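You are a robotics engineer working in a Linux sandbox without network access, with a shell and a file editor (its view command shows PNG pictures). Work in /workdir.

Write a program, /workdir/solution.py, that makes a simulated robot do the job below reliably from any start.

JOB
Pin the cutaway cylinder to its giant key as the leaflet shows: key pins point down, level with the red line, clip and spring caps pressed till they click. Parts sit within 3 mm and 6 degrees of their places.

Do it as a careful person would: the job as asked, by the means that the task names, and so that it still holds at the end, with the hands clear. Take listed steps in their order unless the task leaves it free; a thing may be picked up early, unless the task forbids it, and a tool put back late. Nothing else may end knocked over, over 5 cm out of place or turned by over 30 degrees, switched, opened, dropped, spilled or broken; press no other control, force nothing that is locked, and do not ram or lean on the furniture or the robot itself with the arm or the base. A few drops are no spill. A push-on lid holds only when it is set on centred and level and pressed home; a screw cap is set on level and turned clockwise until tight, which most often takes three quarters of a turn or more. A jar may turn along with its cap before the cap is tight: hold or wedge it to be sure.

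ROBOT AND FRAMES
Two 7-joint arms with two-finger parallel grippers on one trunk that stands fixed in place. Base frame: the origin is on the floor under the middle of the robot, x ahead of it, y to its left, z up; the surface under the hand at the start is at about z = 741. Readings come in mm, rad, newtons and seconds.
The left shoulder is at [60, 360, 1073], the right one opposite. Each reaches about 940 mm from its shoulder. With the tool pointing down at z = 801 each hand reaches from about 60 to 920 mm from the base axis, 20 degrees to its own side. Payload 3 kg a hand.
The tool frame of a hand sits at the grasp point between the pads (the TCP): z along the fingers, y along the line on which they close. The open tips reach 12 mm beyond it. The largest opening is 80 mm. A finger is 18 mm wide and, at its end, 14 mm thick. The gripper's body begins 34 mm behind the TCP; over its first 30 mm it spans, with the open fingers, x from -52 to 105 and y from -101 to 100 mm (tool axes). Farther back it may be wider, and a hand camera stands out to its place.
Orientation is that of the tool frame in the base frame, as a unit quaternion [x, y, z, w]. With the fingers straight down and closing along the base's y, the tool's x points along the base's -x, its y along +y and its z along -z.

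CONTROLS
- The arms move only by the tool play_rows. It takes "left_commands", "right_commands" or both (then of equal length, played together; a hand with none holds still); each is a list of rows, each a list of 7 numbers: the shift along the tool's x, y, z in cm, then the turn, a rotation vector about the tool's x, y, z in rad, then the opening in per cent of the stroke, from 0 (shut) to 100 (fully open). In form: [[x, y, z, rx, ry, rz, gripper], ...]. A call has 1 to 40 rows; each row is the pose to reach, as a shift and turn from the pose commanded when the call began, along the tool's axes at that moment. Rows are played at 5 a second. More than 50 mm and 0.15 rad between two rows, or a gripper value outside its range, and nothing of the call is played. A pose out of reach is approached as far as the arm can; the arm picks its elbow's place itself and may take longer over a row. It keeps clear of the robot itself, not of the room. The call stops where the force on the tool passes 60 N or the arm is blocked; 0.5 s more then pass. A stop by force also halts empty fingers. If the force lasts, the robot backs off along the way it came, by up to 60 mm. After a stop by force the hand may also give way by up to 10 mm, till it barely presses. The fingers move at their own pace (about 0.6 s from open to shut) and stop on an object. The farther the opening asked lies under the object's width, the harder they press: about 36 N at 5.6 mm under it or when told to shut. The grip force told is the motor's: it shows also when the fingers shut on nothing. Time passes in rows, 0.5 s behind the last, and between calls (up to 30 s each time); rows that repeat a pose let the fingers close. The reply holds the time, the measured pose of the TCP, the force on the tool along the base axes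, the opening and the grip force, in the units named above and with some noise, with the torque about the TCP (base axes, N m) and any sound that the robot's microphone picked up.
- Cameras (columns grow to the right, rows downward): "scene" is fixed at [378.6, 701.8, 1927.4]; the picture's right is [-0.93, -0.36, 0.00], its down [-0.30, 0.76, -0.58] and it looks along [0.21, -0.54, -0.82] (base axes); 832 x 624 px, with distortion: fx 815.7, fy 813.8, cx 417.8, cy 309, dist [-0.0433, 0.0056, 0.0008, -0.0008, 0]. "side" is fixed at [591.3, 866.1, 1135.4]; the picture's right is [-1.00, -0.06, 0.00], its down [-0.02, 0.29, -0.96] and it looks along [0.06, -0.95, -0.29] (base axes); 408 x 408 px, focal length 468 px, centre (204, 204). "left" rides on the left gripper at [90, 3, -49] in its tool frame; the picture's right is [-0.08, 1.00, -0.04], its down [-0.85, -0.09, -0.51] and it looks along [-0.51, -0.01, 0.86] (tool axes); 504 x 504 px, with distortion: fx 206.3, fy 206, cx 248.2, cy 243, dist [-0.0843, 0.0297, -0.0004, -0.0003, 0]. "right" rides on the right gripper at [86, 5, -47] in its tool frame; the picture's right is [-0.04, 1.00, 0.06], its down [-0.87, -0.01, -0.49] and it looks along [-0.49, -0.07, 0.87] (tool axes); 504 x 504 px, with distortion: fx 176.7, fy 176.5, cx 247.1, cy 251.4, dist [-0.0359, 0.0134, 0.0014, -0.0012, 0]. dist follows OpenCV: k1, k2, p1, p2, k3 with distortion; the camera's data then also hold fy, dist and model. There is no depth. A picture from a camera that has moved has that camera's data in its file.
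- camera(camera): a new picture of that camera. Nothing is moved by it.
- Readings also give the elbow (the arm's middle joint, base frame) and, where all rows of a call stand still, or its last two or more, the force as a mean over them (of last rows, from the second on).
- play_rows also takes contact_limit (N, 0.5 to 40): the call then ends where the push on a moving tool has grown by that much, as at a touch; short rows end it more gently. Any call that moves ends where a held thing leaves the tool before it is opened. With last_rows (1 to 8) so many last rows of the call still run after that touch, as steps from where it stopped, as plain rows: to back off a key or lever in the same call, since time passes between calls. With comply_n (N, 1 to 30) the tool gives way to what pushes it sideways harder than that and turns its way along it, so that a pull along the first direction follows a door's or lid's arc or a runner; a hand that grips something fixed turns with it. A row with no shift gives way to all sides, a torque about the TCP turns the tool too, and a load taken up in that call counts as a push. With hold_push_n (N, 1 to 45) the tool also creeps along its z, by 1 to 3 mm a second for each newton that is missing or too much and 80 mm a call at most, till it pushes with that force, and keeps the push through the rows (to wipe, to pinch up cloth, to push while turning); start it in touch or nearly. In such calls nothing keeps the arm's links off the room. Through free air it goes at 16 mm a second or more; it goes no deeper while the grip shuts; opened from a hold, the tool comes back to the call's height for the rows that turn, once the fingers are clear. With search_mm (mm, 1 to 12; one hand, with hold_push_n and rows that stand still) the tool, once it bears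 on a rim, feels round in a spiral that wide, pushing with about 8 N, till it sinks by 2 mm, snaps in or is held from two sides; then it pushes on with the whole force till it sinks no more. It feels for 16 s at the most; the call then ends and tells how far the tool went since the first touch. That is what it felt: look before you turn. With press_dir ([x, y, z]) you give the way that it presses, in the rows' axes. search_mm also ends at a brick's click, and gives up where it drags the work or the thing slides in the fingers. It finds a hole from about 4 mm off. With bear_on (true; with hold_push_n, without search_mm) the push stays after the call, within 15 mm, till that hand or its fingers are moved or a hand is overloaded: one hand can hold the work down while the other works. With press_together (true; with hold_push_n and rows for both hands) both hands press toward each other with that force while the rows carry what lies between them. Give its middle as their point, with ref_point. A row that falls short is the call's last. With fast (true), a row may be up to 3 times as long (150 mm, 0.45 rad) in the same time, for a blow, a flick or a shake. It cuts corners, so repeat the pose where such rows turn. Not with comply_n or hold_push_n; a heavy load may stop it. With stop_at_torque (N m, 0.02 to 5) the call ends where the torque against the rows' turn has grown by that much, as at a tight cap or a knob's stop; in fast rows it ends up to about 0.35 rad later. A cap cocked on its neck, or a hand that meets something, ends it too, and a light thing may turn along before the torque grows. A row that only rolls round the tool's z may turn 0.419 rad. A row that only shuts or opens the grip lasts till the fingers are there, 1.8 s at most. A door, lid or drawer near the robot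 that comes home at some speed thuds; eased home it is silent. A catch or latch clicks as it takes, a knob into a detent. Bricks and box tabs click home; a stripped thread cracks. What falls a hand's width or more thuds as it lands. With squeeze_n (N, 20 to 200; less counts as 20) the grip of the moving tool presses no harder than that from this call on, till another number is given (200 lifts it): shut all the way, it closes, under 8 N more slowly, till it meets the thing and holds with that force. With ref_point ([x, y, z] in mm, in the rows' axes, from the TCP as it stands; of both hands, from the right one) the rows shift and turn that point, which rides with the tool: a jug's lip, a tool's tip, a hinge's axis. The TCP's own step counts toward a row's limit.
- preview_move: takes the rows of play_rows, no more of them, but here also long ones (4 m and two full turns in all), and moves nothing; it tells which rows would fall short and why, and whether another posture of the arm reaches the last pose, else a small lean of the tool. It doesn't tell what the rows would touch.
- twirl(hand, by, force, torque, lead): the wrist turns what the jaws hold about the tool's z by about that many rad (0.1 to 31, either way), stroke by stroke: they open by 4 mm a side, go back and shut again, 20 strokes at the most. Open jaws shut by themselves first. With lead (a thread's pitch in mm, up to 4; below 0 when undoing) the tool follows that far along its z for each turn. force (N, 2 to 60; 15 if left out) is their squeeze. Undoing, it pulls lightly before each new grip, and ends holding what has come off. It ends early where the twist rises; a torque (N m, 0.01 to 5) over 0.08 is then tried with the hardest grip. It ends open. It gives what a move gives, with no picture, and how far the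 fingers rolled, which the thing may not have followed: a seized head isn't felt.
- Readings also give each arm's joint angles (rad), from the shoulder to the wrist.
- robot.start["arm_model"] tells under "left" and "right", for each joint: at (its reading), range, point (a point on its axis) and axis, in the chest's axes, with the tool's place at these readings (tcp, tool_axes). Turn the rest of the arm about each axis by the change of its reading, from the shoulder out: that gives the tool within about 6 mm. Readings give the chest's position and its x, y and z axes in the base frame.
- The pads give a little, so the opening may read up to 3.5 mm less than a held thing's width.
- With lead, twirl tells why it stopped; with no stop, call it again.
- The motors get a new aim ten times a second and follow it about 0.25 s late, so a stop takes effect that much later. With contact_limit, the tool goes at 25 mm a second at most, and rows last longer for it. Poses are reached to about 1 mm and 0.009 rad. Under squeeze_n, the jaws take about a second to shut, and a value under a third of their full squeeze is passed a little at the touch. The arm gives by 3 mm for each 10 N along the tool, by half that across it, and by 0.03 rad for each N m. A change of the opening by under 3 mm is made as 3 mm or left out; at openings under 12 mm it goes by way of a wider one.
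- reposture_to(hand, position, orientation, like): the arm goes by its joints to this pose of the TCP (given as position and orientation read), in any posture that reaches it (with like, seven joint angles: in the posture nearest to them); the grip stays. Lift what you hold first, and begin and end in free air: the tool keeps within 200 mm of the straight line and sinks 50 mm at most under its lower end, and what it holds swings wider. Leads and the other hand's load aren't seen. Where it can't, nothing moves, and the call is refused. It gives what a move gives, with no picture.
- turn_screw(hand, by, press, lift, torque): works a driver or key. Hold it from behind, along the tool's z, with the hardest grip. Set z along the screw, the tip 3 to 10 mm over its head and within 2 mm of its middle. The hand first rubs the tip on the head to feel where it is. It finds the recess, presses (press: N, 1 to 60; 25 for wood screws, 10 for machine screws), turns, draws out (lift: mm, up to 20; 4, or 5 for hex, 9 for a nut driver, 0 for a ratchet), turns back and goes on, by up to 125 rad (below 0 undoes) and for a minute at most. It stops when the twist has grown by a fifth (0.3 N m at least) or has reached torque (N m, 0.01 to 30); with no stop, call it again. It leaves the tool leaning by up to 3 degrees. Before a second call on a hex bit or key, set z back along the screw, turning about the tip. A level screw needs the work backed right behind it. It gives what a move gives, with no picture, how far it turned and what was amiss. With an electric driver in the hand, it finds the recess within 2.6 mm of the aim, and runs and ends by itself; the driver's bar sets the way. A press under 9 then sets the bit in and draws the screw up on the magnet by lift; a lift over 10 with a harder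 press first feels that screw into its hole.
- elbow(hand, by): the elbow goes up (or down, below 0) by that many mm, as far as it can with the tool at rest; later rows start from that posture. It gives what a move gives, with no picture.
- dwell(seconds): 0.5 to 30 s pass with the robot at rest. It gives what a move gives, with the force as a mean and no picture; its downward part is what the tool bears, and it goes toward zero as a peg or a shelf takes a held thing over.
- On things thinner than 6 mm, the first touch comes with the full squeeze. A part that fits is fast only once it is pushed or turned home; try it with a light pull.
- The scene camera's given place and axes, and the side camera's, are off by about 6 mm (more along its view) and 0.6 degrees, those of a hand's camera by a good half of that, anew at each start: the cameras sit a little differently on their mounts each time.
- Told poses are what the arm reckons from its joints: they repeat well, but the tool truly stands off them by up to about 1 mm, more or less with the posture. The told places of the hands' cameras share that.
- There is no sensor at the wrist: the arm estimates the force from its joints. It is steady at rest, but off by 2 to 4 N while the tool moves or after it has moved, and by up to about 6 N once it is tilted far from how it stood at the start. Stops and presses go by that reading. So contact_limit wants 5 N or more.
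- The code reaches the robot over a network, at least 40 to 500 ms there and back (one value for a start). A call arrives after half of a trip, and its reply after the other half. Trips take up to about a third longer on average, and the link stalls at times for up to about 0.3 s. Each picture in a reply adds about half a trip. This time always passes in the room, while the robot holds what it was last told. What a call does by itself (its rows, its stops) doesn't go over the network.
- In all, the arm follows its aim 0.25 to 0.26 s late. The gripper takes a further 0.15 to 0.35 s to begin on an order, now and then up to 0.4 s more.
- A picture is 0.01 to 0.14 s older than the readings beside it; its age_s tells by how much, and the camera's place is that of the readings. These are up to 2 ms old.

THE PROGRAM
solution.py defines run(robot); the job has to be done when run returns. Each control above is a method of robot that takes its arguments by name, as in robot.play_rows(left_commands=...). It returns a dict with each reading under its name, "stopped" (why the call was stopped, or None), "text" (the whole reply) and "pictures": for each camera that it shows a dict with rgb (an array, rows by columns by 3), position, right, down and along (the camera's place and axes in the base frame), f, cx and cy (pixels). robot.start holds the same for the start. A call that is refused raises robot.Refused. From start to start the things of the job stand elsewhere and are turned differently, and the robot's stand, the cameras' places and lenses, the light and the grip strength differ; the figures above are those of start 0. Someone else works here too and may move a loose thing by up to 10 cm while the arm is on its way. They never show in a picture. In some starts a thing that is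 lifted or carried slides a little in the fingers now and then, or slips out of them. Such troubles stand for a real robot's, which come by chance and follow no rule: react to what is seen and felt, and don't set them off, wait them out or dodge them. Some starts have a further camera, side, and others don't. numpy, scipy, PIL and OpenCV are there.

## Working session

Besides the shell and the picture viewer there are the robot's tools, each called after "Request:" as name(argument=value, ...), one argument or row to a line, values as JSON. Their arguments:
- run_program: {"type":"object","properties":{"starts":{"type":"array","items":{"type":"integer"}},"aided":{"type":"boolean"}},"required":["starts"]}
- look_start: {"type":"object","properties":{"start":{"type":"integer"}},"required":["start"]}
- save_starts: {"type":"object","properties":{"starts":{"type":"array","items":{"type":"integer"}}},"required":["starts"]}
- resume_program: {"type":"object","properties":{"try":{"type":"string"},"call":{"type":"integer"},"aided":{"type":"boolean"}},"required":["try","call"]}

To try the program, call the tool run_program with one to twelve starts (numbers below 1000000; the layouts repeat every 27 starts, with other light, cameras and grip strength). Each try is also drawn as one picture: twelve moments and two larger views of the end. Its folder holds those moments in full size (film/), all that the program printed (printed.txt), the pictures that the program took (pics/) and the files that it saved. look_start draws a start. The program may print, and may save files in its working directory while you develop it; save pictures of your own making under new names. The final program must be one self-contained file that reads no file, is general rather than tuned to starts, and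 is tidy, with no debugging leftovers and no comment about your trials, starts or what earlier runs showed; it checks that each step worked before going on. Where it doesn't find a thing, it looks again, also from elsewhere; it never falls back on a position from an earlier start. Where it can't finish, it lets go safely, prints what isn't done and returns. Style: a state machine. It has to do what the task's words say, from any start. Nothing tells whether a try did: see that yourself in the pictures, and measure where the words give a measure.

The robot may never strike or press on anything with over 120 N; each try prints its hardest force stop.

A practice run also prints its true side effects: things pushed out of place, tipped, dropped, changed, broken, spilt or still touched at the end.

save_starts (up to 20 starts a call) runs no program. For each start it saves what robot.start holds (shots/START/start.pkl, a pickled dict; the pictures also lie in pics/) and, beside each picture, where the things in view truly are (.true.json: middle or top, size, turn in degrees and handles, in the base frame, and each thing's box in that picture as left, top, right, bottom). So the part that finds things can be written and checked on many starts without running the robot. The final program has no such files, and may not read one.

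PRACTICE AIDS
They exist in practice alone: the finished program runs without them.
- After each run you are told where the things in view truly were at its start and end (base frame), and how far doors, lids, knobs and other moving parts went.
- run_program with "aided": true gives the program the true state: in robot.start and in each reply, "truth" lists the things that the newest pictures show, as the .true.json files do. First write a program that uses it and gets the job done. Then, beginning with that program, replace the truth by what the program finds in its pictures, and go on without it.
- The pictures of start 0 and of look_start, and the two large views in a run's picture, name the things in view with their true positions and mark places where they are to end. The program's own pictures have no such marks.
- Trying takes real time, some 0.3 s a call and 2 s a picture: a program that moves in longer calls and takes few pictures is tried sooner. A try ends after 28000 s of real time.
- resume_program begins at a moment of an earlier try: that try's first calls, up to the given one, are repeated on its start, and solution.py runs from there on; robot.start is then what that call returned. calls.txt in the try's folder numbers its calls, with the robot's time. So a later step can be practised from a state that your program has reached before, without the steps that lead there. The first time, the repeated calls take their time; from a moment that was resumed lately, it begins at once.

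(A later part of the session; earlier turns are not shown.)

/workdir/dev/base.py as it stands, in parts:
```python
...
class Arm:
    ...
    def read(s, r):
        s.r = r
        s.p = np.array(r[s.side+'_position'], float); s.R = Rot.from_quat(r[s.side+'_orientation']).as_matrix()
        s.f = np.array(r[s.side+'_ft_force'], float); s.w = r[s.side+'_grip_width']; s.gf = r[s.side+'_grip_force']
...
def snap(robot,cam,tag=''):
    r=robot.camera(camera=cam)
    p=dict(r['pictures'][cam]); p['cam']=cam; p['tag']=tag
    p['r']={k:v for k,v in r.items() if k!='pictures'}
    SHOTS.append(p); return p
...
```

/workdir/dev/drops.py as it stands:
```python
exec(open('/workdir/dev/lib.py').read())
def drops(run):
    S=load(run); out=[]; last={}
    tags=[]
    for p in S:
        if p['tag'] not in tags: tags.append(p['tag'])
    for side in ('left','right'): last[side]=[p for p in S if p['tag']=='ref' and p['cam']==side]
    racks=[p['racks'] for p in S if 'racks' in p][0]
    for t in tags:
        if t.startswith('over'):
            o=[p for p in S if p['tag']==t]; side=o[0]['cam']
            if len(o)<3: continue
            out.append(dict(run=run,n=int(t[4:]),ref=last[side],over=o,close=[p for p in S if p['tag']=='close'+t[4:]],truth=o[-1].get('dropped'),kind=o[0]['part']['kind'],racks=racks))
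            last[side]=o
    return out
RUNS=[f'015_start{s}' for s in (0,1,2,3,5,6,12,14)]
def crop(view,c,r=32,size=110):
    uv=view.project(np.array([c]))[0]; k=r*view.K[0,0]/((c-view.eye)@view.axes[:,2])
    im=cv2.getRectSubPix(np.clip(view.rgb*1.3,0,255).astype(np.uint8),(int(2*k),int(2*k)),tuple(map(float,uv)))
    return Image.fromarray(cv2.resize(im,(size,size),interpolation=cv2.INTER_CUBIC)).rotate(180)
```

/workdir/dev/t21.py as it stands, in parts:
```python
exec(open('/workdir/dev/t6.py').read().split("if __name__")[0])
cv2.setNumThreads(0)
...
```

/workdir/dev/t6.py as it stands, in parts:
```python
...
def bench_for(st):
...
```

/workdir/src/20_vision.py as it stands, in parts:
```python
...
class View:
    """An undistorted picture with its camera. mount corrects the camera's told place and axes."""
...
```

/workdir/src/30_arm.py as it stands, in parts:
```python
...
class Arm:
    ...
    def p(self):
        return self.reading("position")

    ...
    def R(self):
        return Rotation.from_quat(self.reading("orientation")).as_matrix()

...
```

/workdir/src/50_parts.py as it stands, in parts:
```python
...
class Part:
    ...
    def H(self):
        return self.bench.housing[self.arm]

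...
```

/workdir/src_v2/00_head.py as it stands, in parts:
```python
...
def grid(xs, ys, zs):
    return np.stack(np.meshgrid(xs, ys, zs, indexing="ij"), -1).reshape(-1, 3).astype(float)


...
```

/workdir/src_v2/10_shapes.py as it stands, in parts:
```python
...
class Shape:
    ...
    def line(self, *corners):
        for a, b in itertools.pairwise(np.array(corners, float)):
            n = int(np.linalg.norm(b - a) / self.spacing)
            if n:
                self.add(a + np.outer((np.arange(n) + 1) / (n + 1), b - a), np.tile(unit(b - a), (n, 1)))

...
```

Request:
run_program(
  starts=[139,140,141,142,143,144,145,146,147,148,149,150],
)

```text
start 139: the program ran to its end; ended at 951 s after 557 calls; force stops 0; side effects: none; picture: runs/030_start139/film.png
truly, at the start (base frame, mm): giant key middle [689.0, -214.0, 775.0], turned -86.0 degrees; red key pin middle [860.0, -291.0, 757.0], turned -86.0 degrees; driver pin middle [760.0, 266.0, 755.0], turned -86.0 degrees; green key pin middle [763.0, 223.0, 763.0], turned -86.0 degrees; driver pin middle [754.0, 351.0, 755.0], turned -86.0 degrees; blue key pin middle [666.0, 388.0, 759.0], turned -86.0 degrees; driver pin middle [757.0, 309.0, 755.0], turned -86.0 degrees; purple key pin middle [854.0, -206.0, 765.0], turned -86.0 degrees; driver pin middle [675.0, 260.0, 755.0], turned -86.0 degrees; yellow key pin middle [669.0, 345.0, 761.0], turned -86.0 degrees; driver pin middle [848.0, -121.0, 755.0], turned -86.0 degrees; spring cap middle [672.0, 303.0, 761.0], turned -86.0 degrees; spring cap middle [851.0, -163.0, 761.0], turned -86.0 degrees; spring cap middle [678.0, 217.0, 761.0], turned -86.0 degrees; spring cap middle [857.0, -248.0, 761.0], turned -86.0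 degrees; spring cap middle [751.0, 394.0, 761.0], turned -86.0 degrees
truly, at the end (base frame, mm): giant key middle [752.0, 27.0, 788.0], turned -86.0 degrees; red key pin middle [745.0, 108.0, 811.0], turned -27.0 degrees; driver pin middle [748.0, 84.0, 835.0], turned -146.0 degrees; green key pin middle [748.0, 83.0, 805.0], turned 178.0 degrees; driver pin middle [752.0, 36.0, 835.0], turned -111.0 degrees; blue key pin middle [750.0, 60.0, 809.0], turned -145.0 degrees; driver pin middle [750.0, 60.0, 835.0], turned -146.0 degrees; purple key pin middle [752.0, 35.0, 804.0], turned -43.0 degrees; driver pin middle [746.0, 108.0, 835.0], turned -120.0 degrees; yellow key pin middle [753.0, 11.0, 807.0], turned -137.0 degrees; driver pin middle [752.0, 11.0, 835.0], turned -34.0 degrees; spring cap middle [748.0, 84.0, 864.0], turned -146.0 degrees; spring cap middle [751.0, 35.0, 864.0], turned -27.0 degrees; spring cap middle [746.0, 108.0, 864.0], turned -145.0 degrees; spring cap middle [753.0, 11.0, 864.0], turned -28.0 degrees; spring cap middle [750.0, 60.0, 864.0], turned -144.0 degrees

start 140: the program ran to its end; ended at 3034 s after 1139 calls; force stops 0; side effects: none; picture: runs/030_start140/film.png
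truly, at the start (base frame, mm): giant key middle [680.0, -291.0, 767.0], turned -93.0 degrees; red key pin middle [806.0, 178.0, 749.0], turned -93.0 degrees; driver pin middle [812.0, 306.0, 748.0], turned -93.0 degrees; green key pin middle [727.0, 310.0, 755.0], turned -93.0 degrees; driver pin middle [810.0, 264.0, 748.0], turned -93.0 degrees; blue key pin middle [719.0, 139.0, 751.0], turned -93.0 degrees; driver pin middle [808.0, 221.0, 748.0], turned -93.0 degrees; purple key pin middle [723.0, 225.0, 757.0], turned -93.0 degrees; driver pin middle [842.0, -344.0, 748.0], turned -93.0 degrees; yellow key pin middle [725.0, 267.0, 753.0], turned -93.0 degrees; driver pin middle [804.0, 135.0, 748.0], turned -93.0 degrees; spring cap middle [848.0, -216.0, 753.0], turned -93.0 degrees; spring cap middle [846.0, -259.0, 753.0], turned -93.0 degrees; spring cap middle [844.0, -301.0, 753.0], turned -93.0 degrees; spring cap middle [721.0, 182.0, 753.0], turned -93.0 degrees; spring cap middle [840.0, -387.0, 753.0], turned -93.0 degrees
truly, at the end (base frame, mm): giant key middle [770.0, -59.0, 780.0], turned -93.0 degrees; red key pin middle [774.0, 22.0, 804.0], turned -152.0 degrees; driver pin middle [770.0, -50.0, 828.0], turned -170.0 degrees; green key pin middle [773.0, -2.0, 798.0], turned -151.0 degrees; driver pin middle [771.0, -26.0, 828.0], turned 7.0 degrees; blue key pin middle [771.0, -26.0, 802.0], turned -149.0 degrees; driver pin middle [773.0, -2.0, 828.0], turned -148.0 degrees; purple key pin middle [770.0, -50.0, 796.0], turned -143.0 degrees; driver pin middle [769.0, -74.0, 828.0], turned -37.0 degrees; yellow key pin middle [769.0, -74.0, 800.0], turned -153.0 degrees; driver pin middle [773.0, 23.0, 828.0], turned 172.0 degrees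; spring cap middle [848.0, -216.0, 753.0], turned -93.0 degrees; spring cap middle [846.0, -259.0, 753.0], turned -93.0 degrees; spring cap middle [870.0, -91.0, 741.0], turned -39.0 degrees; spring cap middle [721.0, 182.0, 753.0], turned -93.0 degrees; spring cap middle [769.0, -74.0, 856.0], turned -33.0 degrees

start 141: the program ran to its end; ended at 916 s after 542 calls; force stops 0; side effects: none; picture: runs/030_start141/film.png
truly, at the start (base frame, mm): giant key middle [676.0, -299.0, 778.0], turned -93.0 degrees; red key pin middle [724.0, 173.0, 760.0], turned -93.0 degrees; driver pin middle [816.0, 296.0, 759.0], turned -93.0 degrees; green key pin middle [840.0, -312.0, 766.0], turned -93.0 degrees; driver pin middle [813.0, 253.0, 759.0], turned -93.0 degrees; blue key pin middle [845.0, -227.0, 762.0], turned -93.0 degrees; driver pin middle [811.0, 211.0, 759.0], turned -93.0 degrees; purple key pin middle [729.0, 258.0, 768.0], turned -93.0 degrees; driver pin middle [808.0, 168.0, 759.0], turned -93.0 degrees; yellow key pin middle [726.0, 216.0, 764.0], turned -93.0 degrees; driver pin middle [806.0, 126.0, 759.0], turned -93.0 degrees; spring cap middle [731.0, 301.0, 764.0], turned -93.0 degrees; spring cap middle [843.0, -269.0, 764.0], turned -93.0 degrees; spring cap middle [721.0, 131.0, 764.0], turned -93.0 degrees; spring cap middle [838.0, -354.0, 764.0], turned -93.0 degrees; spring cap middle [835.0, -397.0, 764.0], turned -93.0 degrees
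truly, at the end (base frame, mm): giant key middle [770.0, -68.0, 791.0], turned -93.0 degrees; red key pin middle [775.0, 13.0, 814.0], turned -150.0 degrees; driver pin middle [768.0, -83.0, 838.0], turned -153.0 degrees; green key pin middle [773.0, -12.0, 809.0], turned -35.0 degrees; driver pin middle [770.0, -59.0, 838.0], turned -151.0 degrees; blue key pin middle [772.0, -36.0, 812.0], turned -36.0 degrees; driver pin middle [771.0, -35.0, 838.0], turned -148.0 degrees; purple key pin middle [769.0, -59.0, 807.0], turned -152.0 degrees; driver pin middle [773.0, -11.0, 838.0], turned -148.0 degrees; yellow key pin middle [768.0, -83.0, 810.0], turned -170.0 degrees; driver pin middle [775.0, 12.0, 838.0], turned 166.0 degrees; spring cap middle [773.0, -11.0, 867.0], turned -150.0 degrees; spring cap middle [771.0, -35.0, 867.0], turned -34.0 degrees; spring cap middle [774.0, 13.0, 867.0], turned -153.0 degrees; spring cap middle [770.0, -59.0, 867.0], turned -15.0 degrees; spring cap middle [768.0, -83.0, 867.0], turned -33.0 degrees

start 142: the program ran to its end; ended at 947 s after 543 calls; force stops 0; side effects: none; picture: runs/030_start142/film.png
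truly, at the start (base frame, mm): giant key middle [679.0, -243.0, 780.0], turned -89.0 degrees; red key pin middle [690.0, 317.0, 762.0], turned -89.0 degrees; driver pin middle [774.0, 361.0, 761.0], turned -89.0 degrees; green key pin middle [691.0, 231.0, 768.0], turned -89.0 degrees; driver pin middle [775.0, 318.0, 761.0], turned -89.0 degrees; blue key pin middle [845.0, -286.0, 764.0], turned -89.0 degrees; driver pin middle [689.0, 360.0, 761.0], turned -89.0 degrees; purple key pin middle [843.0, -158.0, 770.0], turned -89.0 degrees; driver pin middle [692.0, 189.0, 761.0], turned -89.0 degrees; yellow key pin middle [775.0, 276.0, 766.0], turned -89.0 degrees; driver pin middle [777.0, 190.0, 761.0], turned -89.0 degrees; spring cap middle [690.0, 274.0, 766.0], turned -89.0 degrees; spring cap middle [844.0, -201.0, 766.0], turned -89.0 degrees; spring cap middle [845.0, -243.0, 766.0], turned -89.0 degrees; spring cap middle [776.0, 233.0, 766.0], turned -89.0 degrees; spring cap middle [846.0, -329.0, 766.0], turned -89.0 degrees
truly, at the end (base frame, mm): giant key middle [755.0, -5.0, 793.0], turned -89.0 degrees; red key pin middle [754.0, 76.0, 816.0], turned -150.0 degrees; driver pin middle [755.0, -21.0, 840.0], turned -144.0 degrees; green key pin middle [753.0, 51.0, 811.0], turned -147.0 degrees; driver pin middle [755.0, 3.0, 840.0], turned -141.0 degrees; blue key pin middle [754.0, 27.0, 814.0], turned -31.0 degrees; driver pin middle [754.0, 51.0, 840.0], turned -134.0 degrees; purple key pin middle [755.0, 4.0, 809.0], turned -33.0 degrees; driver pin middle [754.0, 76.0, 840.0], turned -144.0 degrees; yellow key pin middle [755.0, -21.0, 813.0], turned -121.0 degrees; driver pin middle [755.0, 27.0, 840.0], turned 168.0 degrees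; spring cap middle [754.0, 75.0, 869.0], turned -149.0 degrees; spring cap middle [755.0, 27.0, 869.0], turned -37.0 degrees; spring cap middle [755.0, 3.0, 869.0], turned -30.0 degrees; spring cap middle [754.0, 51.0, 869.0], turned -149.0 degrees; spring cap middle [756.0, -21.0, 869.0], turned -28.0 degrees

start 143: the program ran to its end; ended at 1131 s after 545 calls; force stops 0; side effects: none; picture: runs/030_start143/film.png
truly, at the start (base frame, mm): giant key middle [682.0, -216.0, 782.0], turned -88.0 degrees; red key pin middle [845.0, -167.0, 764.0], turned -88.0 degrees; driver pin middle [679.0, 346.0, 762.0], turned -88.0 degrees; green key pin middle [685.0, 214.0, 769.0], turned -88.0 degrees; driver pin middle [847.0, -211.0, 762.0], turned -88.0 degrees; blue key pin middle [849.0, -256.0, 765.0], turned -88.0 degrees; driver pin middle [681.0, 302.0, 762.0], turned -88.0 degrees; purple key pin middle [843.0, -123.0, 771.0], turned -88.0 degrees; driver pin middle [768.0, 261.0, 762.0], turned -88.0 degrees; yellow key pin middle [762.0, 394.0, 767.0], turned -88.0 degrees; driver pin middle [769.0, 217.0, 762.0], turned -88.0 degrees; spring cap middle [766.0, 306.0, 767.0], turned -88.0 degrees; spring cap middle [683.0, 258.0, 767.0], turned -88.0 degrees; spring cap middle [764.0, 350.0, 767.0], turned -88.0 degrees; spring cap middle [677.0, 391.0, 767.0], turned -88.0 degrees; spring cap middle [851.0, -300.0, 767.0], turned -88.0 degrees
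truly, at the end (base frame, mm): giant key middle [753.0, 23.0, 795.0], turned -88.0 degrees; red key pin middle [749.0, 107.0, 819.0], turned -28.0 degrees; driver pin middle [749.0, 82.0, 844.0], turned -113.0 degrees; green key pin middle [749.0, 82.0, 814.0], turned -144.0 degrees; driver pin middle [752.0, 7.0, 844.0], turned -35.0 degrees; blue key pin middle [751.0, 57.0, 817.0], turned -41.0 degrees; driver pin middle [750.0, 107.0, 844.0], turned -115.0 degrees; purple key pin middle [751.0, 32.0, 812.0], turned -27.0 degrees; driver pin middle [751.0, 32.0, 844.0], turned -115.0 degrees; yellow key pin middle [753.0, 6.0, 816.0], turned -146.0 degrees; driver pin middle [751.0, 57.0, 844.0], turned 174.0 degrees; spring cap middle [751.0, 57.0, 874.0], turned -147.0 degrees; spring cap middle [749.0, 107.0, 874.0], turned -139.0 degrees; spring cap middle [752.0, 32.0, 874.0], turned -148.0 degrees; spring cap middle [750.0, 82.0, 874.0], turned -145.0 degrees; spring cap middle [753.0, 7.0, 874.0], turned -32.0 degrees

start 144: the program ran to its end; ended at 951 s after 560 calls; force stops 0; side effects: none; picture: runs/030_start144/film.png
truly, at the start (base frame, mm): giant key middle [677.0, -207.0, 775.0], turned -88.0 degrees; red key pin middle [675.0, 397.0, 757.0], turned -88.0 degrees; driver pin middle [767.0, 227.0, 755.0], turned -88.0 degrees; green key pin middle [682.0, 224.0, 762.0], turned -88.0 degrees; driver pin middle [762.0, 357.0, 755.0], turned -88.0 degrees; blue key pin middle [841.0, -161.0, 759.0], turned -88.0 degrees; driver pin middle [763.0, 314.0, 755.0], turned -88.0 degrees; purple key pin middle [839.0, -117.0, 764.0], turned -88.0 degrees; driver pin middle [765.0, 270.0, 755.0], turned -88.0 degrees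; yellow key pin middle [844.0, -247.0, 760.0], turned -88.0 degrees; driver pin middle [680.0, 267.0, 755.0], turned -88.0 degrees; spring cap middle [760.0, 400.0, 760.0], turned -88.0 degrees; spring cap middle [679.0, 311.0, 760.0], turned -88.0 degrees; spring cap middle [842.0, -204.0, 760.0], turned -88.0 degrees; spring cap middle [677.0, 354.0, 760.0], turned -88.0 degrees; spring cap middle [845.0, -290.0, 760.0], turned -88.0 degrees
truly, at the end (base frame, mm): giant key middle [749.0, 32.0, 788.0], turned -88.0 degrees; red key pin middle [745.0, 114.0, 811.0], turned -139.0 degrees; driver pin middle [747.0, 90.0, 836.0], turned 165.0 degrees; green key pin middle [747.0, 89.0, 806.0], turned -147.0 degrees; driver pin middle [749.0, 16.0, 836.0], turned -118.0 degrees; blue key pin middle [747.0, 65.0, 809.0], turned -48.0 degrees; driver pin middle [748.0, 40.0, 836.0], turned -149.0 degrees; purple key pin middle [748.0, 40.0, 804.0], turned -32.0 degrees; driver pin middle [747.0, 65.0, 836.0], turned -147.0 degrees; yellow key pin middle [749.0, 16.0, 807.0], turned -30.0 degrees; driver pin middle [745.0, 114.0, 836.0], turned -110.0 degrees; spring cap middle [747.0, 65.0, 865.0], turned -145.0 degrees; spring cap middle [746.0, 114.0, 865.0], turned -147.0 degrees; spring cap middle [748.0, 40.0, 865.0], turned -29.0 degrees; spring cap middle [747.0, 89.0, 865.0], turned -148.0 degrees; spring cap middle [749.0, 16.0, 865.0], turned -49.0 degrees

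start 145: the program ran to its end; ended at 1075 s after 542 calls; force stops 0; side effects: none; picture: runs/030_start145/film.png
truly, at the start (base frame, mm): giant key middle [649.0, -294.0, 782.0], turned -95.0 degrees; red key pin middle [802.0, 299.0, 764.0], turned -95.0 degrees; driver pin middle [799.0, 256.0, 762.0], turned -95.0 degrees; green key pin middle [707.0, 176.0, 769.0], turned -95.0 degrees; driver pin middle [703.0, 133.0, 762.0], turned -95.0 degrees; blue key pin middle [710.0, 219.0, 765.0], turned -95.0 degrees; driver pin middle [717.0, 306.0, 762.0], turned -95.0 degrees; purple key pin middle [806.0, -397.0, 771.0], turned -95.0 degrees; driver pin middle [792.0, 169.0, 762.0], turned -95.0 degrees; yellow key pin middle [809.0, -354.0, 767.0], turned -95.0 degrees; driver pin middle [714.0, 263.0, 762.0], turned -95.0 degrees; spring cap middle [820.0, -224.0, 767.0], turned -95.0 degrees; spring cap middle [816.0, -267.0, 767.0], turned -95.0 degrees; spring cap middle [813.0, -311.0, 767.0], turned -95.0 degrees; spring cap middle [788.0, 126.0, 767.0], turned -95.0 degrees; spring cap middle [795.0, 213.0, 767.0], turned -95.0 degrees
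truly, at the end (base frame, mm): giant key middle [748.0, -66.0, 795.0], turned -95.0 degrees; red key pin middle [754.0, 16.0, 818.0], turned -151.0 degrees; driver pin middle [746.0, -82.0, 843.0], turned -128.0 degrees; green key pin middle [753.0, -8.0, 813.0], turned 179.0 degrees; driver pin middle [753.0, 17.0, 843.0], turned -149.0 degrees; blue key pin middle [750.0, -33.0, 816.0], turned -154.0 degrees; driver pin middle [749.0, -32.0, 843.0], turned -151.0 degrees; purple key pin middle [748.0, -57.0, 811.0], turned -37.0 degrees; driver pin middle [748.0, -57.0, 843.0], turned -121.0 degrees; yellow key pin middle [746.0, -81.0, 815.0], turned -39.0 degrees; driver pin middle [753.0, -8.0, 843.0], turned -144.0 degrees; spring cap middle [750.0, -33.0, 872.0], turned -39.0 degrees; spring cap middle [748.0, -57.0, 872.0], turned -34.0 degrees; spring cap middle [746.0, -82.0, 872.0], turned -37.0 degrees; spring cap middle [754.0, 16.0, 872.0], turned 169.0 degrees; spring cap middle [752.0, -8.0, 872.0], turned -129.0 degrees

start 146: the program ran to its end; ended at 1034 s after 541 calls; force stops 0; side effects: none; picture: runs/030_start146/film.png
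truly, at the start (base frame, mm): giant key middle [684.0, -254.0, 774.0], turned -92.0 degrees; red key pin middle [717.0, 218.0, 756.0], turned -92.0 degrees; driver pin middle [846.0, -350.0, 754.0], turned -92.0 degrees; green key pin middle [719.0, 307.0, 762.0], turned -92.0 degrees; driver pin middle [800.0, 172.0, 754.0], turned -92.0 degrees; blue key pin middle [720.0, 351.0, 758.0], turned -92.0 degrees; driver pin middle [803.0, 260.0, 754.0], turned -92.0 degrees; purple key pin middle [805.0, 348.0, 763.0], turned -92.0 degrees; driver pin middle [851.0, -173.0, 754.0], turned -92.0 degrees; yellow key pin middle [718.0, 262.0, 760.0], turned -92.0 degrees; driver pin middle [849.0, -261.0, 754.0], turned -92.0 degrees; spring cap middle [802.0, 216.0, 760.0], turned -92.0 degrees; spring cap middle [850.0, -217.0, 760.0], turned -92.0 degrees; spring cap middle [847.0, -306.0, 760.0], turned -92.0 degrees; spring cap middle [804.0, 304.0, 760.0], turned -92.0 degrees; spring cap middle [715.0, 174.0, 760.0], turned -92.0 degrees
truly, at the end (base frame, mm): giant key middle [770.0, -21.0, 788.0], turned -92.0 degrees; red key pin middle [773.0, 63.0, 812.0], turned -143.0 degrees; driver pin middle [770.0, -37.0, 836.0], turned -35.0 degrees; green key pin middle [771.0, 38.0, 806.0], turned -145.0 degrees; driver pin middle [772.0, 63.0, 836.0], turned 169.0 degrees; blue key pin middle [770.0, 13.0, 810.0], turned -151.0 degrees; driver pin middle [772.0, 38.0, 836.0], turned -118.0 degrees; purple key pin middle [770.0, -12.0, 804.0], turned -153.0 degrees; driver pin middle [770.0, 13.0, 836.0], turned -36.0 degrees; yellow key pin middle [770.0, -38.0, 808.0], turned -149.0 degrees; driver pin middle [770.0, -12.0, 836.0], turned -37.0 degrees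; spring cap middle [772.0, 38.0, 866.0], turned -137.0 degrees; spring cap middle [770.0, -12.0, 866.0], turned -32.0 degrees; spring cap middle [770.0, -37.0, 866.0], turned -34.0 degrees; spring cap middle [771.0, 13.0, 866.0], turned -151.0 degrees; spring cap middle [772.0, 63.0, 866.0], turned -152.0 degrees

start 147: the program ran to its end; ended at 965 s after 542 calls; force stops 0; side effects: none; picture: runs/030_start147/film.png
truly, at the start (base frame, mm): giant key middle [660.0, -326.0, 774.0], turned -96.0 degrees; red key pin middle [818.0, 222.0, 755.0], turned -96.0 degrees; driver pin middle [822.0, 266.0, 754.0], turned -96.0 degrees; green key pin middle [721.0, 99.0, 761.0], turned -96.0 degrees; driver pin middle [806.0, 91.0, 754.0], turned -96.0 degrees; blue key pin middle [738.0, 274.0, 757.0], turned -96.0 degrees; driver pin middle [814.0, 178.0, 754.0], turned -96.0 degrees; purple key pin middle [729.0, 187.0, 763.0], turned -96.0 degrees; driver pin middle [734.0, 230.0, 754.0], turned -96.0 degrees; yellow key pin middle [810.0, 135.0, 759.0], turned -96.0 degrees; driver pin middle [725.0, 143.0, 754.0], turned -96.0 degrees; spring cap middle [832.0, -258.0, 759.0], turned -96.0 degrees; spring cap middle [828.0, -301.0, 759.0], turned -96.0 degrees; spring cap middle [824.0, -345.0, 759.0], turned -96.0 degrees; spring cap middle [820.0, -389.0, 759.0], turned -96.0 degrees; spring cap middle [815.0, -432.0, 759.0], turned -96.0 degrees
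truly, at the end (base frame, mm): giant key middle [762.0, -99.0, 787.0], turned -96.0 degrees; red key pin middle [770.0, -17.0, 811.0], turned -152.0 degrees; driver pin middle [761.0, -115.0, 836.0], turned -153.0 degrees; green key pin middle [767.0, -42.0, 805.0], turned -154.0 degrees; driver pin middle [766.0, -66.0, 836.0], turned -107.0 degrees; blue key pin middle [766.0, -66.0, 809.0], turned -155.0 degrees; driver pin middle [763.0, -90.0, 836.0], turned -153.0 degrees; purple key pin middle [762.0, -90.0, 803.0], turned -149.0 degrees; driver pin middle [767.0, -42.0, 836.0], turned -151.0 degrees; yellow key pin middle [760.0, -115.0, 807.0], turned -155.0 degrees; driver pin middle [769.0, -16.0, 836.0], turned -156.0 degrees; spring cap middle [770.0, -17.0, 865.0], turned -35.0 degrees; spring cap middle [768.0, -41.0, 865.0], turned -35.0 degrees; spring cap middle [765.0, -66.0, 865.0], turned -36.0 degrees; spring cap middle [763.0, -91.0, 865.0], turned -36.0 degrees; spring cap middle [761.0, -115.0, 865.0], turned -36.0 degrees

start 148: the program ran to its end; ended at 958 s after 554 calls; force stops 0; side effects: none; picture: runs/030_start148/film.png
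truly, at the start (base frame, mm): giant key middle [668.0, -281.0, 784.0], turned -91.0 degrees; red key pin middle [834.0, -241.0, 765.0], turned -91.0 degrees; driver pin middle [785.0, 325.0, 764.0], turned -91.0 degrees; green key pin middle [835.0, -196.0, 771.0], turned -91.0 degrees; driver pin middle [784.0, 280.0, 764.0], turned -91.0 degrees; blue key pin middle [783.0, 235.0, 767.0], turned -91.0 degrees; driver pin middle [700.0, 326.0, 764.0], turned -91.0 degrees; purple key pin middle [698.0, 237.0, 773.0], turned -91.0 degrees; driver pin middle [782.0, 190.0, 764.0], turned -91.0 degrees; yellow key pin middle [697.0, 192.0, 769.0], turned -91.0 degrees; driver pin middle [781.0, 145.0, 764.0], turned -91.0 degrees; spring cap middle [696.0, 147.0, 769.0], turned -91.0 degrees; spring cap middle [699.0, 282.0, 769.0], turned -91.0 degrees; spring cap middle [833.0, -286.0, 769.0], turned -91.0 degrees; spring cap middle [832.0, -331.0, 769.0], turned -91.0 degrees; spring cap middle [831.0, -376.0, 769.0], turned -91.0 degrees
truly, at the end (base frame, mm): giant key middle [752.0, -47.0, 798.0], turned -91.0 degrees; red key pin middle [754.0, 38.0, 822.0], turned -40.0 degrees; driver pin middle [753.0, -63.0, 847.0], turned -148.0 degrees; green key pin middle [754.0, 13.0, 816.0], turned -36.0 degrees; driver pin middle [753.0, -37.0, 847.0], turned -147.0 degrees; blue key pin middle [753.0, -12.0, 820.0], turned -151.0 degrees; driver pin middle [755.0, 38.0, 847.0], turned -116.0 degrees; purple key pin middle [753.0, -38.0, 814.0], turned -151.0 degrees; driver pin middle [754.0, -12.0, 847.0], turned -148.0 degrees; yellow key pin middle [752.0, -63.0, 818.0], turned -150.0 degrees; driver pin middle [754.0, 12.0, 847.0], turned 166.0 degrees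; spring cap middle [754.0, 38.0, 877.0], turned -151.0 degrees; spring cap middle [754.0, 13.0, 877.0], turned -151.0 degrees; spring cap middle [753.0, -12.0, 877.0], turned -32.0 degrees; spring cap middle [753.0, -38.0, 877.0], turned -31.0 degrees; spring cap middle [752.0, -63.0, 877.0], turned -33.0 degrees

start 149: the program ran to its end; ended at 944 s after 553 calls; force stops 0; side effects: none; picture: runs/030_start149/film.png
truly, at the start (base frame, mm): giant key middle [644.0, -294.0, 771.0], turned -95.0 degrees; red key pin middle [804.0, -356.0, 752.0], turned -95.0 degrees; driver pin middle [800.0, 304.0, 750.0], turned -95.0 degrees; green key pin middle [812.0, -265.0, 758.0], turned -95.0 degrees; driver pin middle [796.0, 258.0, 750.0], turned -95.0 degrees; blue key pin middle [800.0, -401.0, 754.0], turned -95.0 degrees; driver pin middle [792.0, 213.0, 750.0], turned -95.0 degrees; purple key pin middle [808.0, -310.0, 760.0], turned -95.0 degrees; driver pin middle [789.0, 167.0, 750.0], turned -95.0 degrees; yellow key pin middle [712.0, 266.0, 756.0], turned -95.0 degrees; driver pin middle [785.0, 122.0, 750.0], turned -95.0 degrees; spring cap middle [700.0, 129.0, 756.0], turned -95.0 degrees; spring cap middle [816.0, -220.0, 756.0], turned -95.0 degrees; spring cap middle [704.0, 175.0, 756.0], turned -95.0 degrees; spring cap middle [708.0, 220.0, 756.0], turned -95.0 degrees; spring cap middle [715.0, 311.0, 756.0], turned -95.0 degrees
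truly, at the end (base frame, mm): giant key middle [744.0, -67.0, 784.0], turned -95.0 degrees; red key pin middle [751.0, 19.0, 809.0], turned -44.0 degrees; driver pin middle [742.0, -83.0, 835.0], turned -151.0 degrees; green key pin middle [748.0, -6.0, 803.0], turned -35.0 degrees; driver pin middle [744.0, -57.0, 835.0], turned -152.0 degrees; blue key pin middle [746.0, -33.0, 807.0], turned -40.0 degrees; driver pin middle [746.0, -32.0, 835.0], turned -131.0 degrees; purple key pin middle [743.0, -58.0, 801.0], turned -37.0 degrees; driver pin middle [748.0, -6.0, 835.0], turned -155.0 degrees; yellow key pin middle [742.0, -83.0, 805.0], turned -144.0 degrees; driver pin middle [751.0, 19.0, 835.0], turned 170.0 degrees; spring cap middle [751.0, 19.0, 865.0], turned -154.0 degrees; spring cap middle [742.0, -83.0, 865.0], turned -42.0 degrees; spring cap middle [749.0, -6.0, 865.0], turned -155.0 degrees; spring cap middle [746.0, -32.0, 865.0], turned -155.0 degrees; spring cap middle [744.0, -58.0, 865.0], turned -155.0 degrees

start 150: the program ran to its end; ended at 913 s after 548 calls; force stops 0; side effects: none; picture: runs/030_start150/film.png
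truly, at the start (base frame, mm): giant key middle [667.0, -258.0, 785.0], turned -91.0 degrees; red key pin middle [695.0, 169.0, 767.0], turned -91.0 degrees; driver pin middle [783.0, 347.0, 765.0], turned -91.0 degrees; green key pin middle [696.0, 214.0, 773.0], turned -91.0 degrees; driver pin middle [782.0, 302.0, 765.0], turned -91.0 degrees; blue key pin middle [831.0, -309.0, 769.0], turned -91.0 degrees; driver pin middle [782.0, 257.0, 765.0], turned -91.0 degrees; purple key pin middle [697.0, 259.0, 775.0], turned -91.0 degrees; driver pin middle [781.0, 212.0, 765.0], turned -91.0 degrees; yellow key pin middle [697.0, 304.0, 771.0], turned -91.0 degrees; driver pin middle [780.0, 168.0, 765.0], turned -91.0 degrees; spring cap middle [833.0, -174.0, 771.0], turned -91.0 degrees; spring cap middle [832.0, -219.0, 771.0], turned -91.0 degrees; spring cap middle [832.0, -264.0, 771.0], turned -91.0 degrees; spring cap middle [698.0, 349.0, 771.0], turned -91.0 degrees; spring cap middle [830.0, -354.0, 771.0], turned -91.0 degrees
truly, at the end (base frame, mm): giant key middle [751.0, -24.0, 799.0], turned -91.0 degrees; red key pin middle [752.0, 61.0, 823.0], turned -148.0 degrees; driver pin middle [751.0, -42.0, 849.0], turned -150.0 degrees; green key pin middle [752.0, 36.0, 818.0], turned -150.0 degrees; driver pin middle [752.0, -16.0, 849.0], turned -151.0 degrees; blue key pin middle [752.0, 10.0, 821.0], turned -33.0 degrees; driver pin middle [752.0, 10.0, 849.0], turned -149.0 degrees; purple key pin middle [751.0, -16.0, 816.0], turned -149.0 degrees; driver pin middle [753.0, 36.0, 849.0], turned -143.0 degrees; yellow key pin middle [750.0, -41.0, 819.0], turned -147.0 degrees; driver pin middle [753.0, 61.0, 849.0], turned 167.0 degrees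; spring cap middle [752.0, 35.0, 879.0], turned -32.0 degrees; spring cap middle [752.0, 10.0, 879.0], turned -31.0 degrees; spring cap middle [751.0, -16.0, 879.0], turned -31.0 degrees; spring cap middle [753.0, 61.0, 879.0], turned -151.0 degrees; spring cap middle [751.0, -41.0, 879.0], turned -33.0 degrees
```

```bash
cd /workdir && W=3500 python3 dev/rec.py runs/030_start140; for r in runs/030_start1{39,41,42,43,44,45,46,47,48,49,50}; do W=500 python3 dev/rec.py $r; done
```

```text
## runs/030_start140
* driver l g-0/9 ODD-left S:align SEEK@78 i(24,292,17 z0.6)0.33 i(-35,330,6 z0.1)0.51 F:plan g-179/-0 LAY_DOWN@88 SEEK@88 i(-153,25,6 z-0.0)0.62 g-163/-51 G0.70/0.75 e
* driver l g-0/13 ODD-left S:align SEEK@95 i(26,315,24 z1.0)0.67 g-0/13 G0.80/0.80 e
* spring r g0/3 ODD-left S:align SEEK@106 i(91,-271,19 z-0.2)0.41 i(95,-68,9 z0.1)0.68 F:plan F:gather SEEK@116 i(95,-68,9 z0.1)0.68 F:plan F:gather SEEK@119 i(95,-69,9 z0.1)0.68 F:plan F:gather SEEK@122 i(95,-68,9 z0.1)0.69 F:plan F:gather SEEK@125 i(95,-68,9 z0.1)0.66 i(95,-68,8 z0.1)0.68 F:plan F:gather SEEK@135 i(95,-68,9 z0.1)0.67 i(95,-68,9 z0.1)0.68 i(95,-68,10 z0.2)0.66 i(95,-68,9 z0.1)0.67 i(95,-68,9 z0.1)0.66 i(46,-36,12 z-0.8)0.41 i(43,-53,30 z-0.9)0.46 i(95,-68,9 z0.1)0.70 i(-13,22,22 z0.3)0.33 i(-13,34,13 z-0.3)0.25 i(-23,50,40 z0.3)0.34 i(-15,60,18 z0.0)0.42 i(-13,85,34 z-0.5)0.26 F:plan F:gather SEEK@182 i(95,-68,9 z0.1)0.67 i(95,-68,9 z0.1)0.68 i(95,-68,9 z0.1)0.67 i(95,-68,9 z0.1)0.69 i(95,-68,9 z0.1)0.69 i(95,-69,9 z0.1)0.68 i(-23,-16,38 z0.9)0.30 i(95,-68,9 z0.1)0.68 i(-17,57,32 z0.3)0.37 i(-13,26,20 z0.3)0.29 i(-16,54,34 z0.3)0.36 i(-11,54,14 z0.3)0.43 F:plan F:gather SEEK@226 i(95,-68,9 z0.1)0.67 i(95,-68,9 z0.1)0.67 i(95,-68,8 z0.1)0.67 i(95,-68,9 z0.1)0.68 i(95,-68,9 z0.1)0.68 i(-13,-35,22 z-0.8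)0.26 i(96,-68,9 z0.1)0.67 i(95,-68,8 z0.1)0.66 i(95,-69,9 z0.1)0.68 i(-17,-35,16 z-0.3)0.37 i(-12,-40,17 z-0.9)0.43 i(-30,56,42 z0.4)0.36 F:plan F:gather
## runs/030_start139
## runs/030_start141
## runs/030_start142
## runs/030_start143
## runs/030_start144
## runs/030_start145
## runs/030_start146
## runs/030_start147
## runs/030_start148
## runs/030_start149
## runs/030_start150
```

View /workdir/runs/030_start140/film.png

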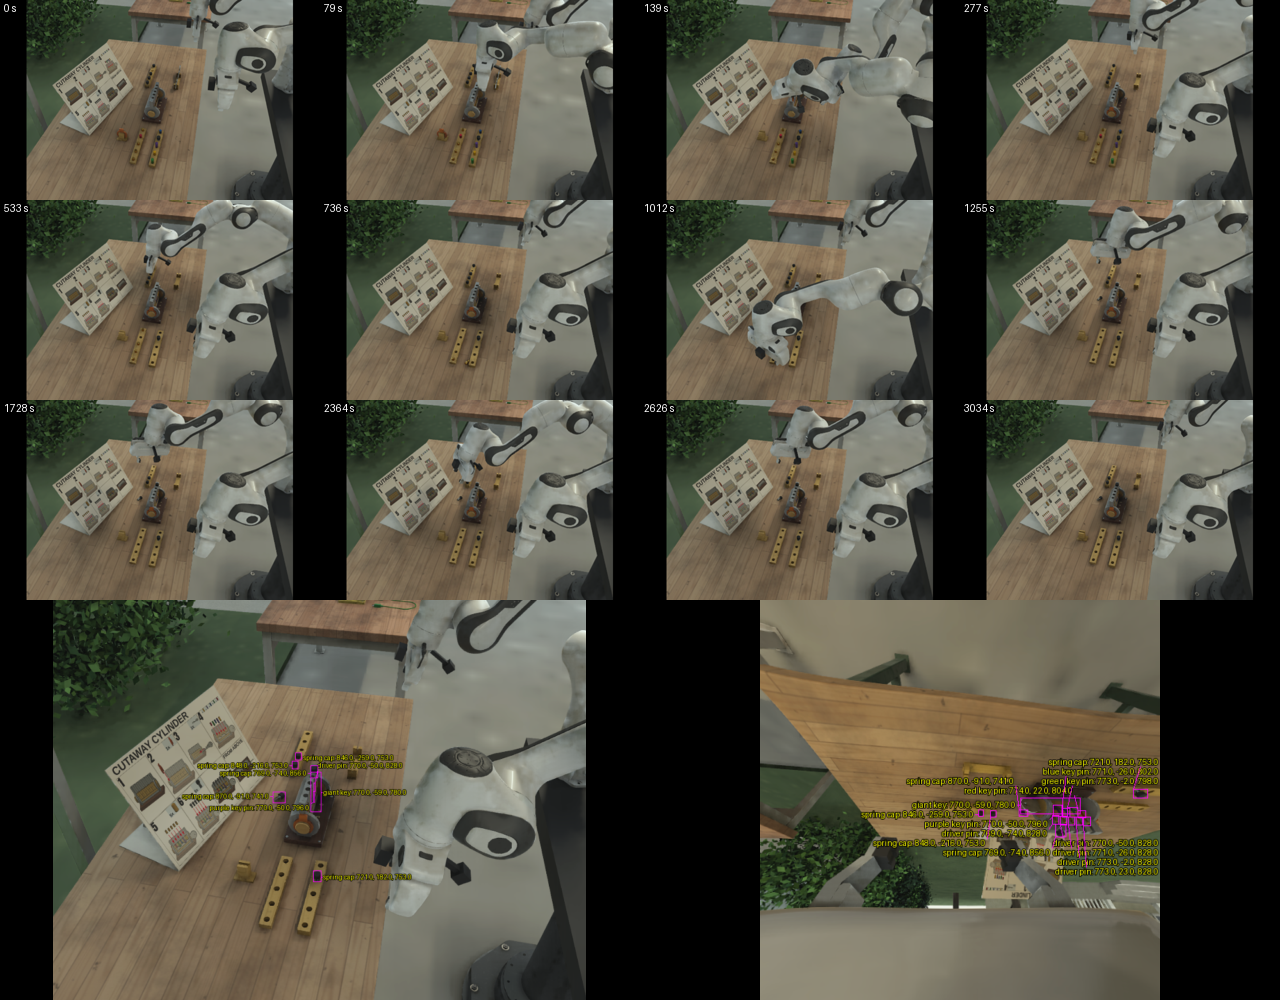

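```bash
cd /workdir && ls dev shots | head -90 | tr '\n' ' '; echo; cat dev/t6.py; grep -n "STATE gather" -A4 runs/030_start140/log.txt | sed -n 7,16p | cut -c1-200
```

```text
dev: base.py brief.sh d1.py d2.py drop.py drops.py e1.py e2.py e3.py e4.py e5.py e6.py e7.py e8.py e9.py ed.py full.py geo.py hook.py lib.py lint.py margins.py mk.sh mont.py odd.sh rec.py s1.py stats.py t1.py t10.py t11.py t12.py t13.py t14.py t15.py t16.py t17.py t18.py t19.py t2.py t20.py t21.py t22.py t23.py t3.py t4.py t5.py t6.py t7.py t8.py t9.py t_slide.py  shots: 0 1 10 11 12 13 14 15 16 17 18 19 2 20 21 22 23 24 25 26 27 28 3 4 5 54 6 7 8 9 
exec(open('/workdir/dev/drops.py').read())
note=lambda l,v:v
Arm.can_follow=lambda self,*w:True
def bench_for(st):
    class Rb: start=pickle.load(open(f'/workdir/shots/{st}/start.pkl','rb'))
    b=Bench(Rb); T=truth(st); key=[t for t in T if t['name']=='giant key'][0]
    sc=key['size'][0]/199.6; R=turn(Z,key['yaw']+90); o=np.array(key['centre'])-R@[-80,-314+44*sc,35.6*sc]
    for a in b.arms.values(): b.housing[a]=Body(housing_shape(),o,R,sc)
    rng=np.random.default_rng(st); kinds=rng.permutation([*KEY_PINS,*['driver','cap']*5]).reshape(3,5)
    for (side,x,y,h),row in zip(RACKS,kinds):
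        rack=Body(rack_shape(h),o+R@[x,y,h*sc],R,sc); b.fixtures.append(rack)
        for i,k in enumerate(row):
            b.parts.append((Cap if k=='cap' else Pin)(b,k,b.arms[side],Body(pin_shape(k),rack.at(0,(i-2)*RACK_PITCH,RACK_FLOOR-h+LENGTH[k]),R,sc),rack))
    c,k=Clip(b),Key(b); b.parts+=[c,k]
    for q in (c,k): q.body=q.body.moved(q.seat())
    return b
def desc(q): g=q.grip; return f"{q.arm.heading(g.R)-q.H.yaw:.0f}/{np.degrees(np.arcsin(-g.R[2,0])):.0f}"
if __name__=='__main__':
  for st in range(27):
    b=bench_for(st); o=[]; t=time.time()
    for q in b.parts[:15]:
        q.bore=-50*q.arm.sign
        o.append(desc(q)+f"/{(q.body.p-q.grip.p-low_corner(q.grip.R))[2]:.0f}"+'*'*(q.grip.opening<q.thickness+8) if q.plan() else 'NONE')
    print(st,int(b.housing[b.left].p[0]),' '.join(o))
  print(time.time()-t)
685:STATE gather call 559 shot 116
686-FAILED gather call 559 shot 116
687-STATE seek call 559 shot 116
688-  [1255.0] r at [63.27 -104.58 226.26] err [0.01 0.27 -0.70] [-0.02 0.06 0.22] f [-0.9  0.6  1. ] w 79.9 
689-  [1258.0] r at [-194.56 -342.46 257.06] err [-0.70 0.80 0.10] [-0.11 0.07 -0.01] f [-2.   1.1 -0.5] w 79.9 
--
701:STATE gather call 571 shot 119
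702-FAILED gather call 571 shot 119
703-STATE seek call 571 shot 119
704-  [1298.8] r at [59.17 -108.60 227.06] err [0.31 -0.30 0.10] [-0.03 -0.01 0.12] f [-1.3 -0.4 -0.5] w 79.9 
```

```bash
cd /workdir && cat dev/drops.py dev/base.py | head -60; cat > dev/t24.py <<'E'
exec(open('/workdir/dev/t6.py').read().split("if __name__")[0])
from PIL import Image
tiles=[]
for st in range(27):
    b=bench_for(st); H=b.housing[b.left]
    pic=b.robot.start['pictures']['scene']; v=View(pic,np.zeros(6),{})
    xs=np.arange(450,-100,-2.5); ys=np.arange(400,-400,-2.5)
    P=H.p+grid(xs,ys,[0])@H.R.T
    im=v.read(v.rgb,P).reshape(len(xs),len(ys),3).clip(0,255).astype(np.uint8).copy()
    for x in (138,200,300): cv2.line(im,(0,int((450-x)/2.5)),(20,int((450-x)/2.5)),(255,0,0),1); cv2.line(im,(300,int((450-x)/2.5)),(320,int((450-x)/2.5)),(255,0,0),1)
    cv2.putText(im,f'{st} {H.p[0]:.0f}',(5,210),0,0.5,(255,255,0),1)
    tiles.append(im)
tiles+=[0*tiles[0]]*3
Image.fromarray(np.vstack([np.hstack(tiles[i:i+5]) for i in range(0,30,5)])).save('/workdir/v/m.png')
E
python3 dev/t24.py
```

```text
exec(open('/workdir/dev/lib.py').read())
def drops(run):
    S=load(run); out=[]; last={}
    tags=[]
    for p in S:
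        if p['tag'] not in tags: tags.append(p['tag'])
    for side in ('left','right'): last[side]=[p for p in S if p['tag']=='ref' and p['cam']==side]
    racks=[p['racks'] for p in S if 'racks' in p][0]
    for t in tags:
        if t.startswith('over'):
            o=[p for p in S if p['tag']==t]; side=o[0]['cam']
            if len(o)<3: continue
            out.append(dict(run=run,n=int(t[4:]),ref=last[side],over=o,close=[p for p in S if p['tag']=='close'+t[4:]],truth=o[-1].get('dropped'),kind=o[0]['part']['kind'],racks=racks))
            last[side]=o
    return out
RUNS=[f'015_start{s}' for s in (0,1,2,3,5,6,12,14)]
def crop(view,c,r=32,size=110):
    uv=view.project(np.array([c]))[0]; k=r*view.K[0,0]/((c-view.eye)@view.axes[:,2])
    im=cv2.getRectSubPix(np.clip(view.rgb*1.3,0,255).astype(np.uint8),(int(2*k),int(2*k)),tuple(map(float,uv)))
    return Image.fromarray(cv2.resize(im,(size,size),interpolation=cv2.INTER_CUBIC)).rotate(180)
import numpy as np, cv2, pickle
from scipy.spatial.transform import Rotation as Rot

DOWN = np.diag([-1.0, 1.0, -1.0])
def rz(a): return Rot.from_rotvec([0,0,a]).as_matrix()
def ry(a): return Rot.from_rotvec([0,a,0]).as_matrix()
def rx(a): return Rot.from_rotvec([a,0,0]).as_matrix()
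def att(yaw=0, lean=0, roll=0):
    """degrees; lean>0: fingers point away from the robot"""
    return rz(np.radians(yaw)) @ rx(np.radians(roll)) @ ry(-np.radians(lean)) @ DOWN

class Arm:
    def __init__(s, robot, side):
        s.robot, s.side = robot, side
        s.read(robot.start); s.cp, s.cR = s.p.copy(), s.R.copy(); s.grip = 100 if s.w>78 else (0 if s.gf>5 else s.w/0.8)
    def read(s, r):
        s.r = r
        s.p = np.array(r[s.side+'_position'], float); s.R = Rot.from_quat(r[s.side+'_orientation']).as_matrix()
        s.f = np.array(r[s.side+'_ft_force'], float); s.w = r[s.side+'_grip_width']; s.gf = r[s.side+'_grip_force']
    def rows(s, way, step=40, turn=0.12):
        out=[]; p0,R0=s.cp,s.cR
        for p,R,g in way:
            p=np.array(p,float)
            rv=Rot.from_matrix(R0.T@R).as_rotvec()
            n=int(max(1,np.ceil(np.linalg.norm(p-p0)/step),np.ceil(np.linalg.norm(rv)/turn)))
            for i in range(1,n+1):
                out.append((p0+(p-p0)*i/n, R0@Rot.from_rotvec(rv*i/n).as_matrix(), g))
            p0,R0=p,R
        return out
    def play(s, poses, **kw):
        for k in range(0,len(poses),40):
            ch=poses[k:k+40]
            rows=[[*(s.cR.T@(p-s.cp)/10), *Rot.from_matrix(s.cR.T@R).as_rotvec(), g] for p,R,g in ch]
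            rows=[[float(v) for v in r] for r in rows]
            r=s.robot.play_rows(**{s.side+'_commands':rows}, **kw)
            s.read(r); s.cp,s.cR,s.grip=ch[-1]
            if r['stopped'] or 'hold_push_n' in kw or 'comply_n' in kw:
                s.cp,s.cR=s.p.copy(),s.R.copy()
                if r['stopped']: print('STOP',r['stopped']); break
        return r
```

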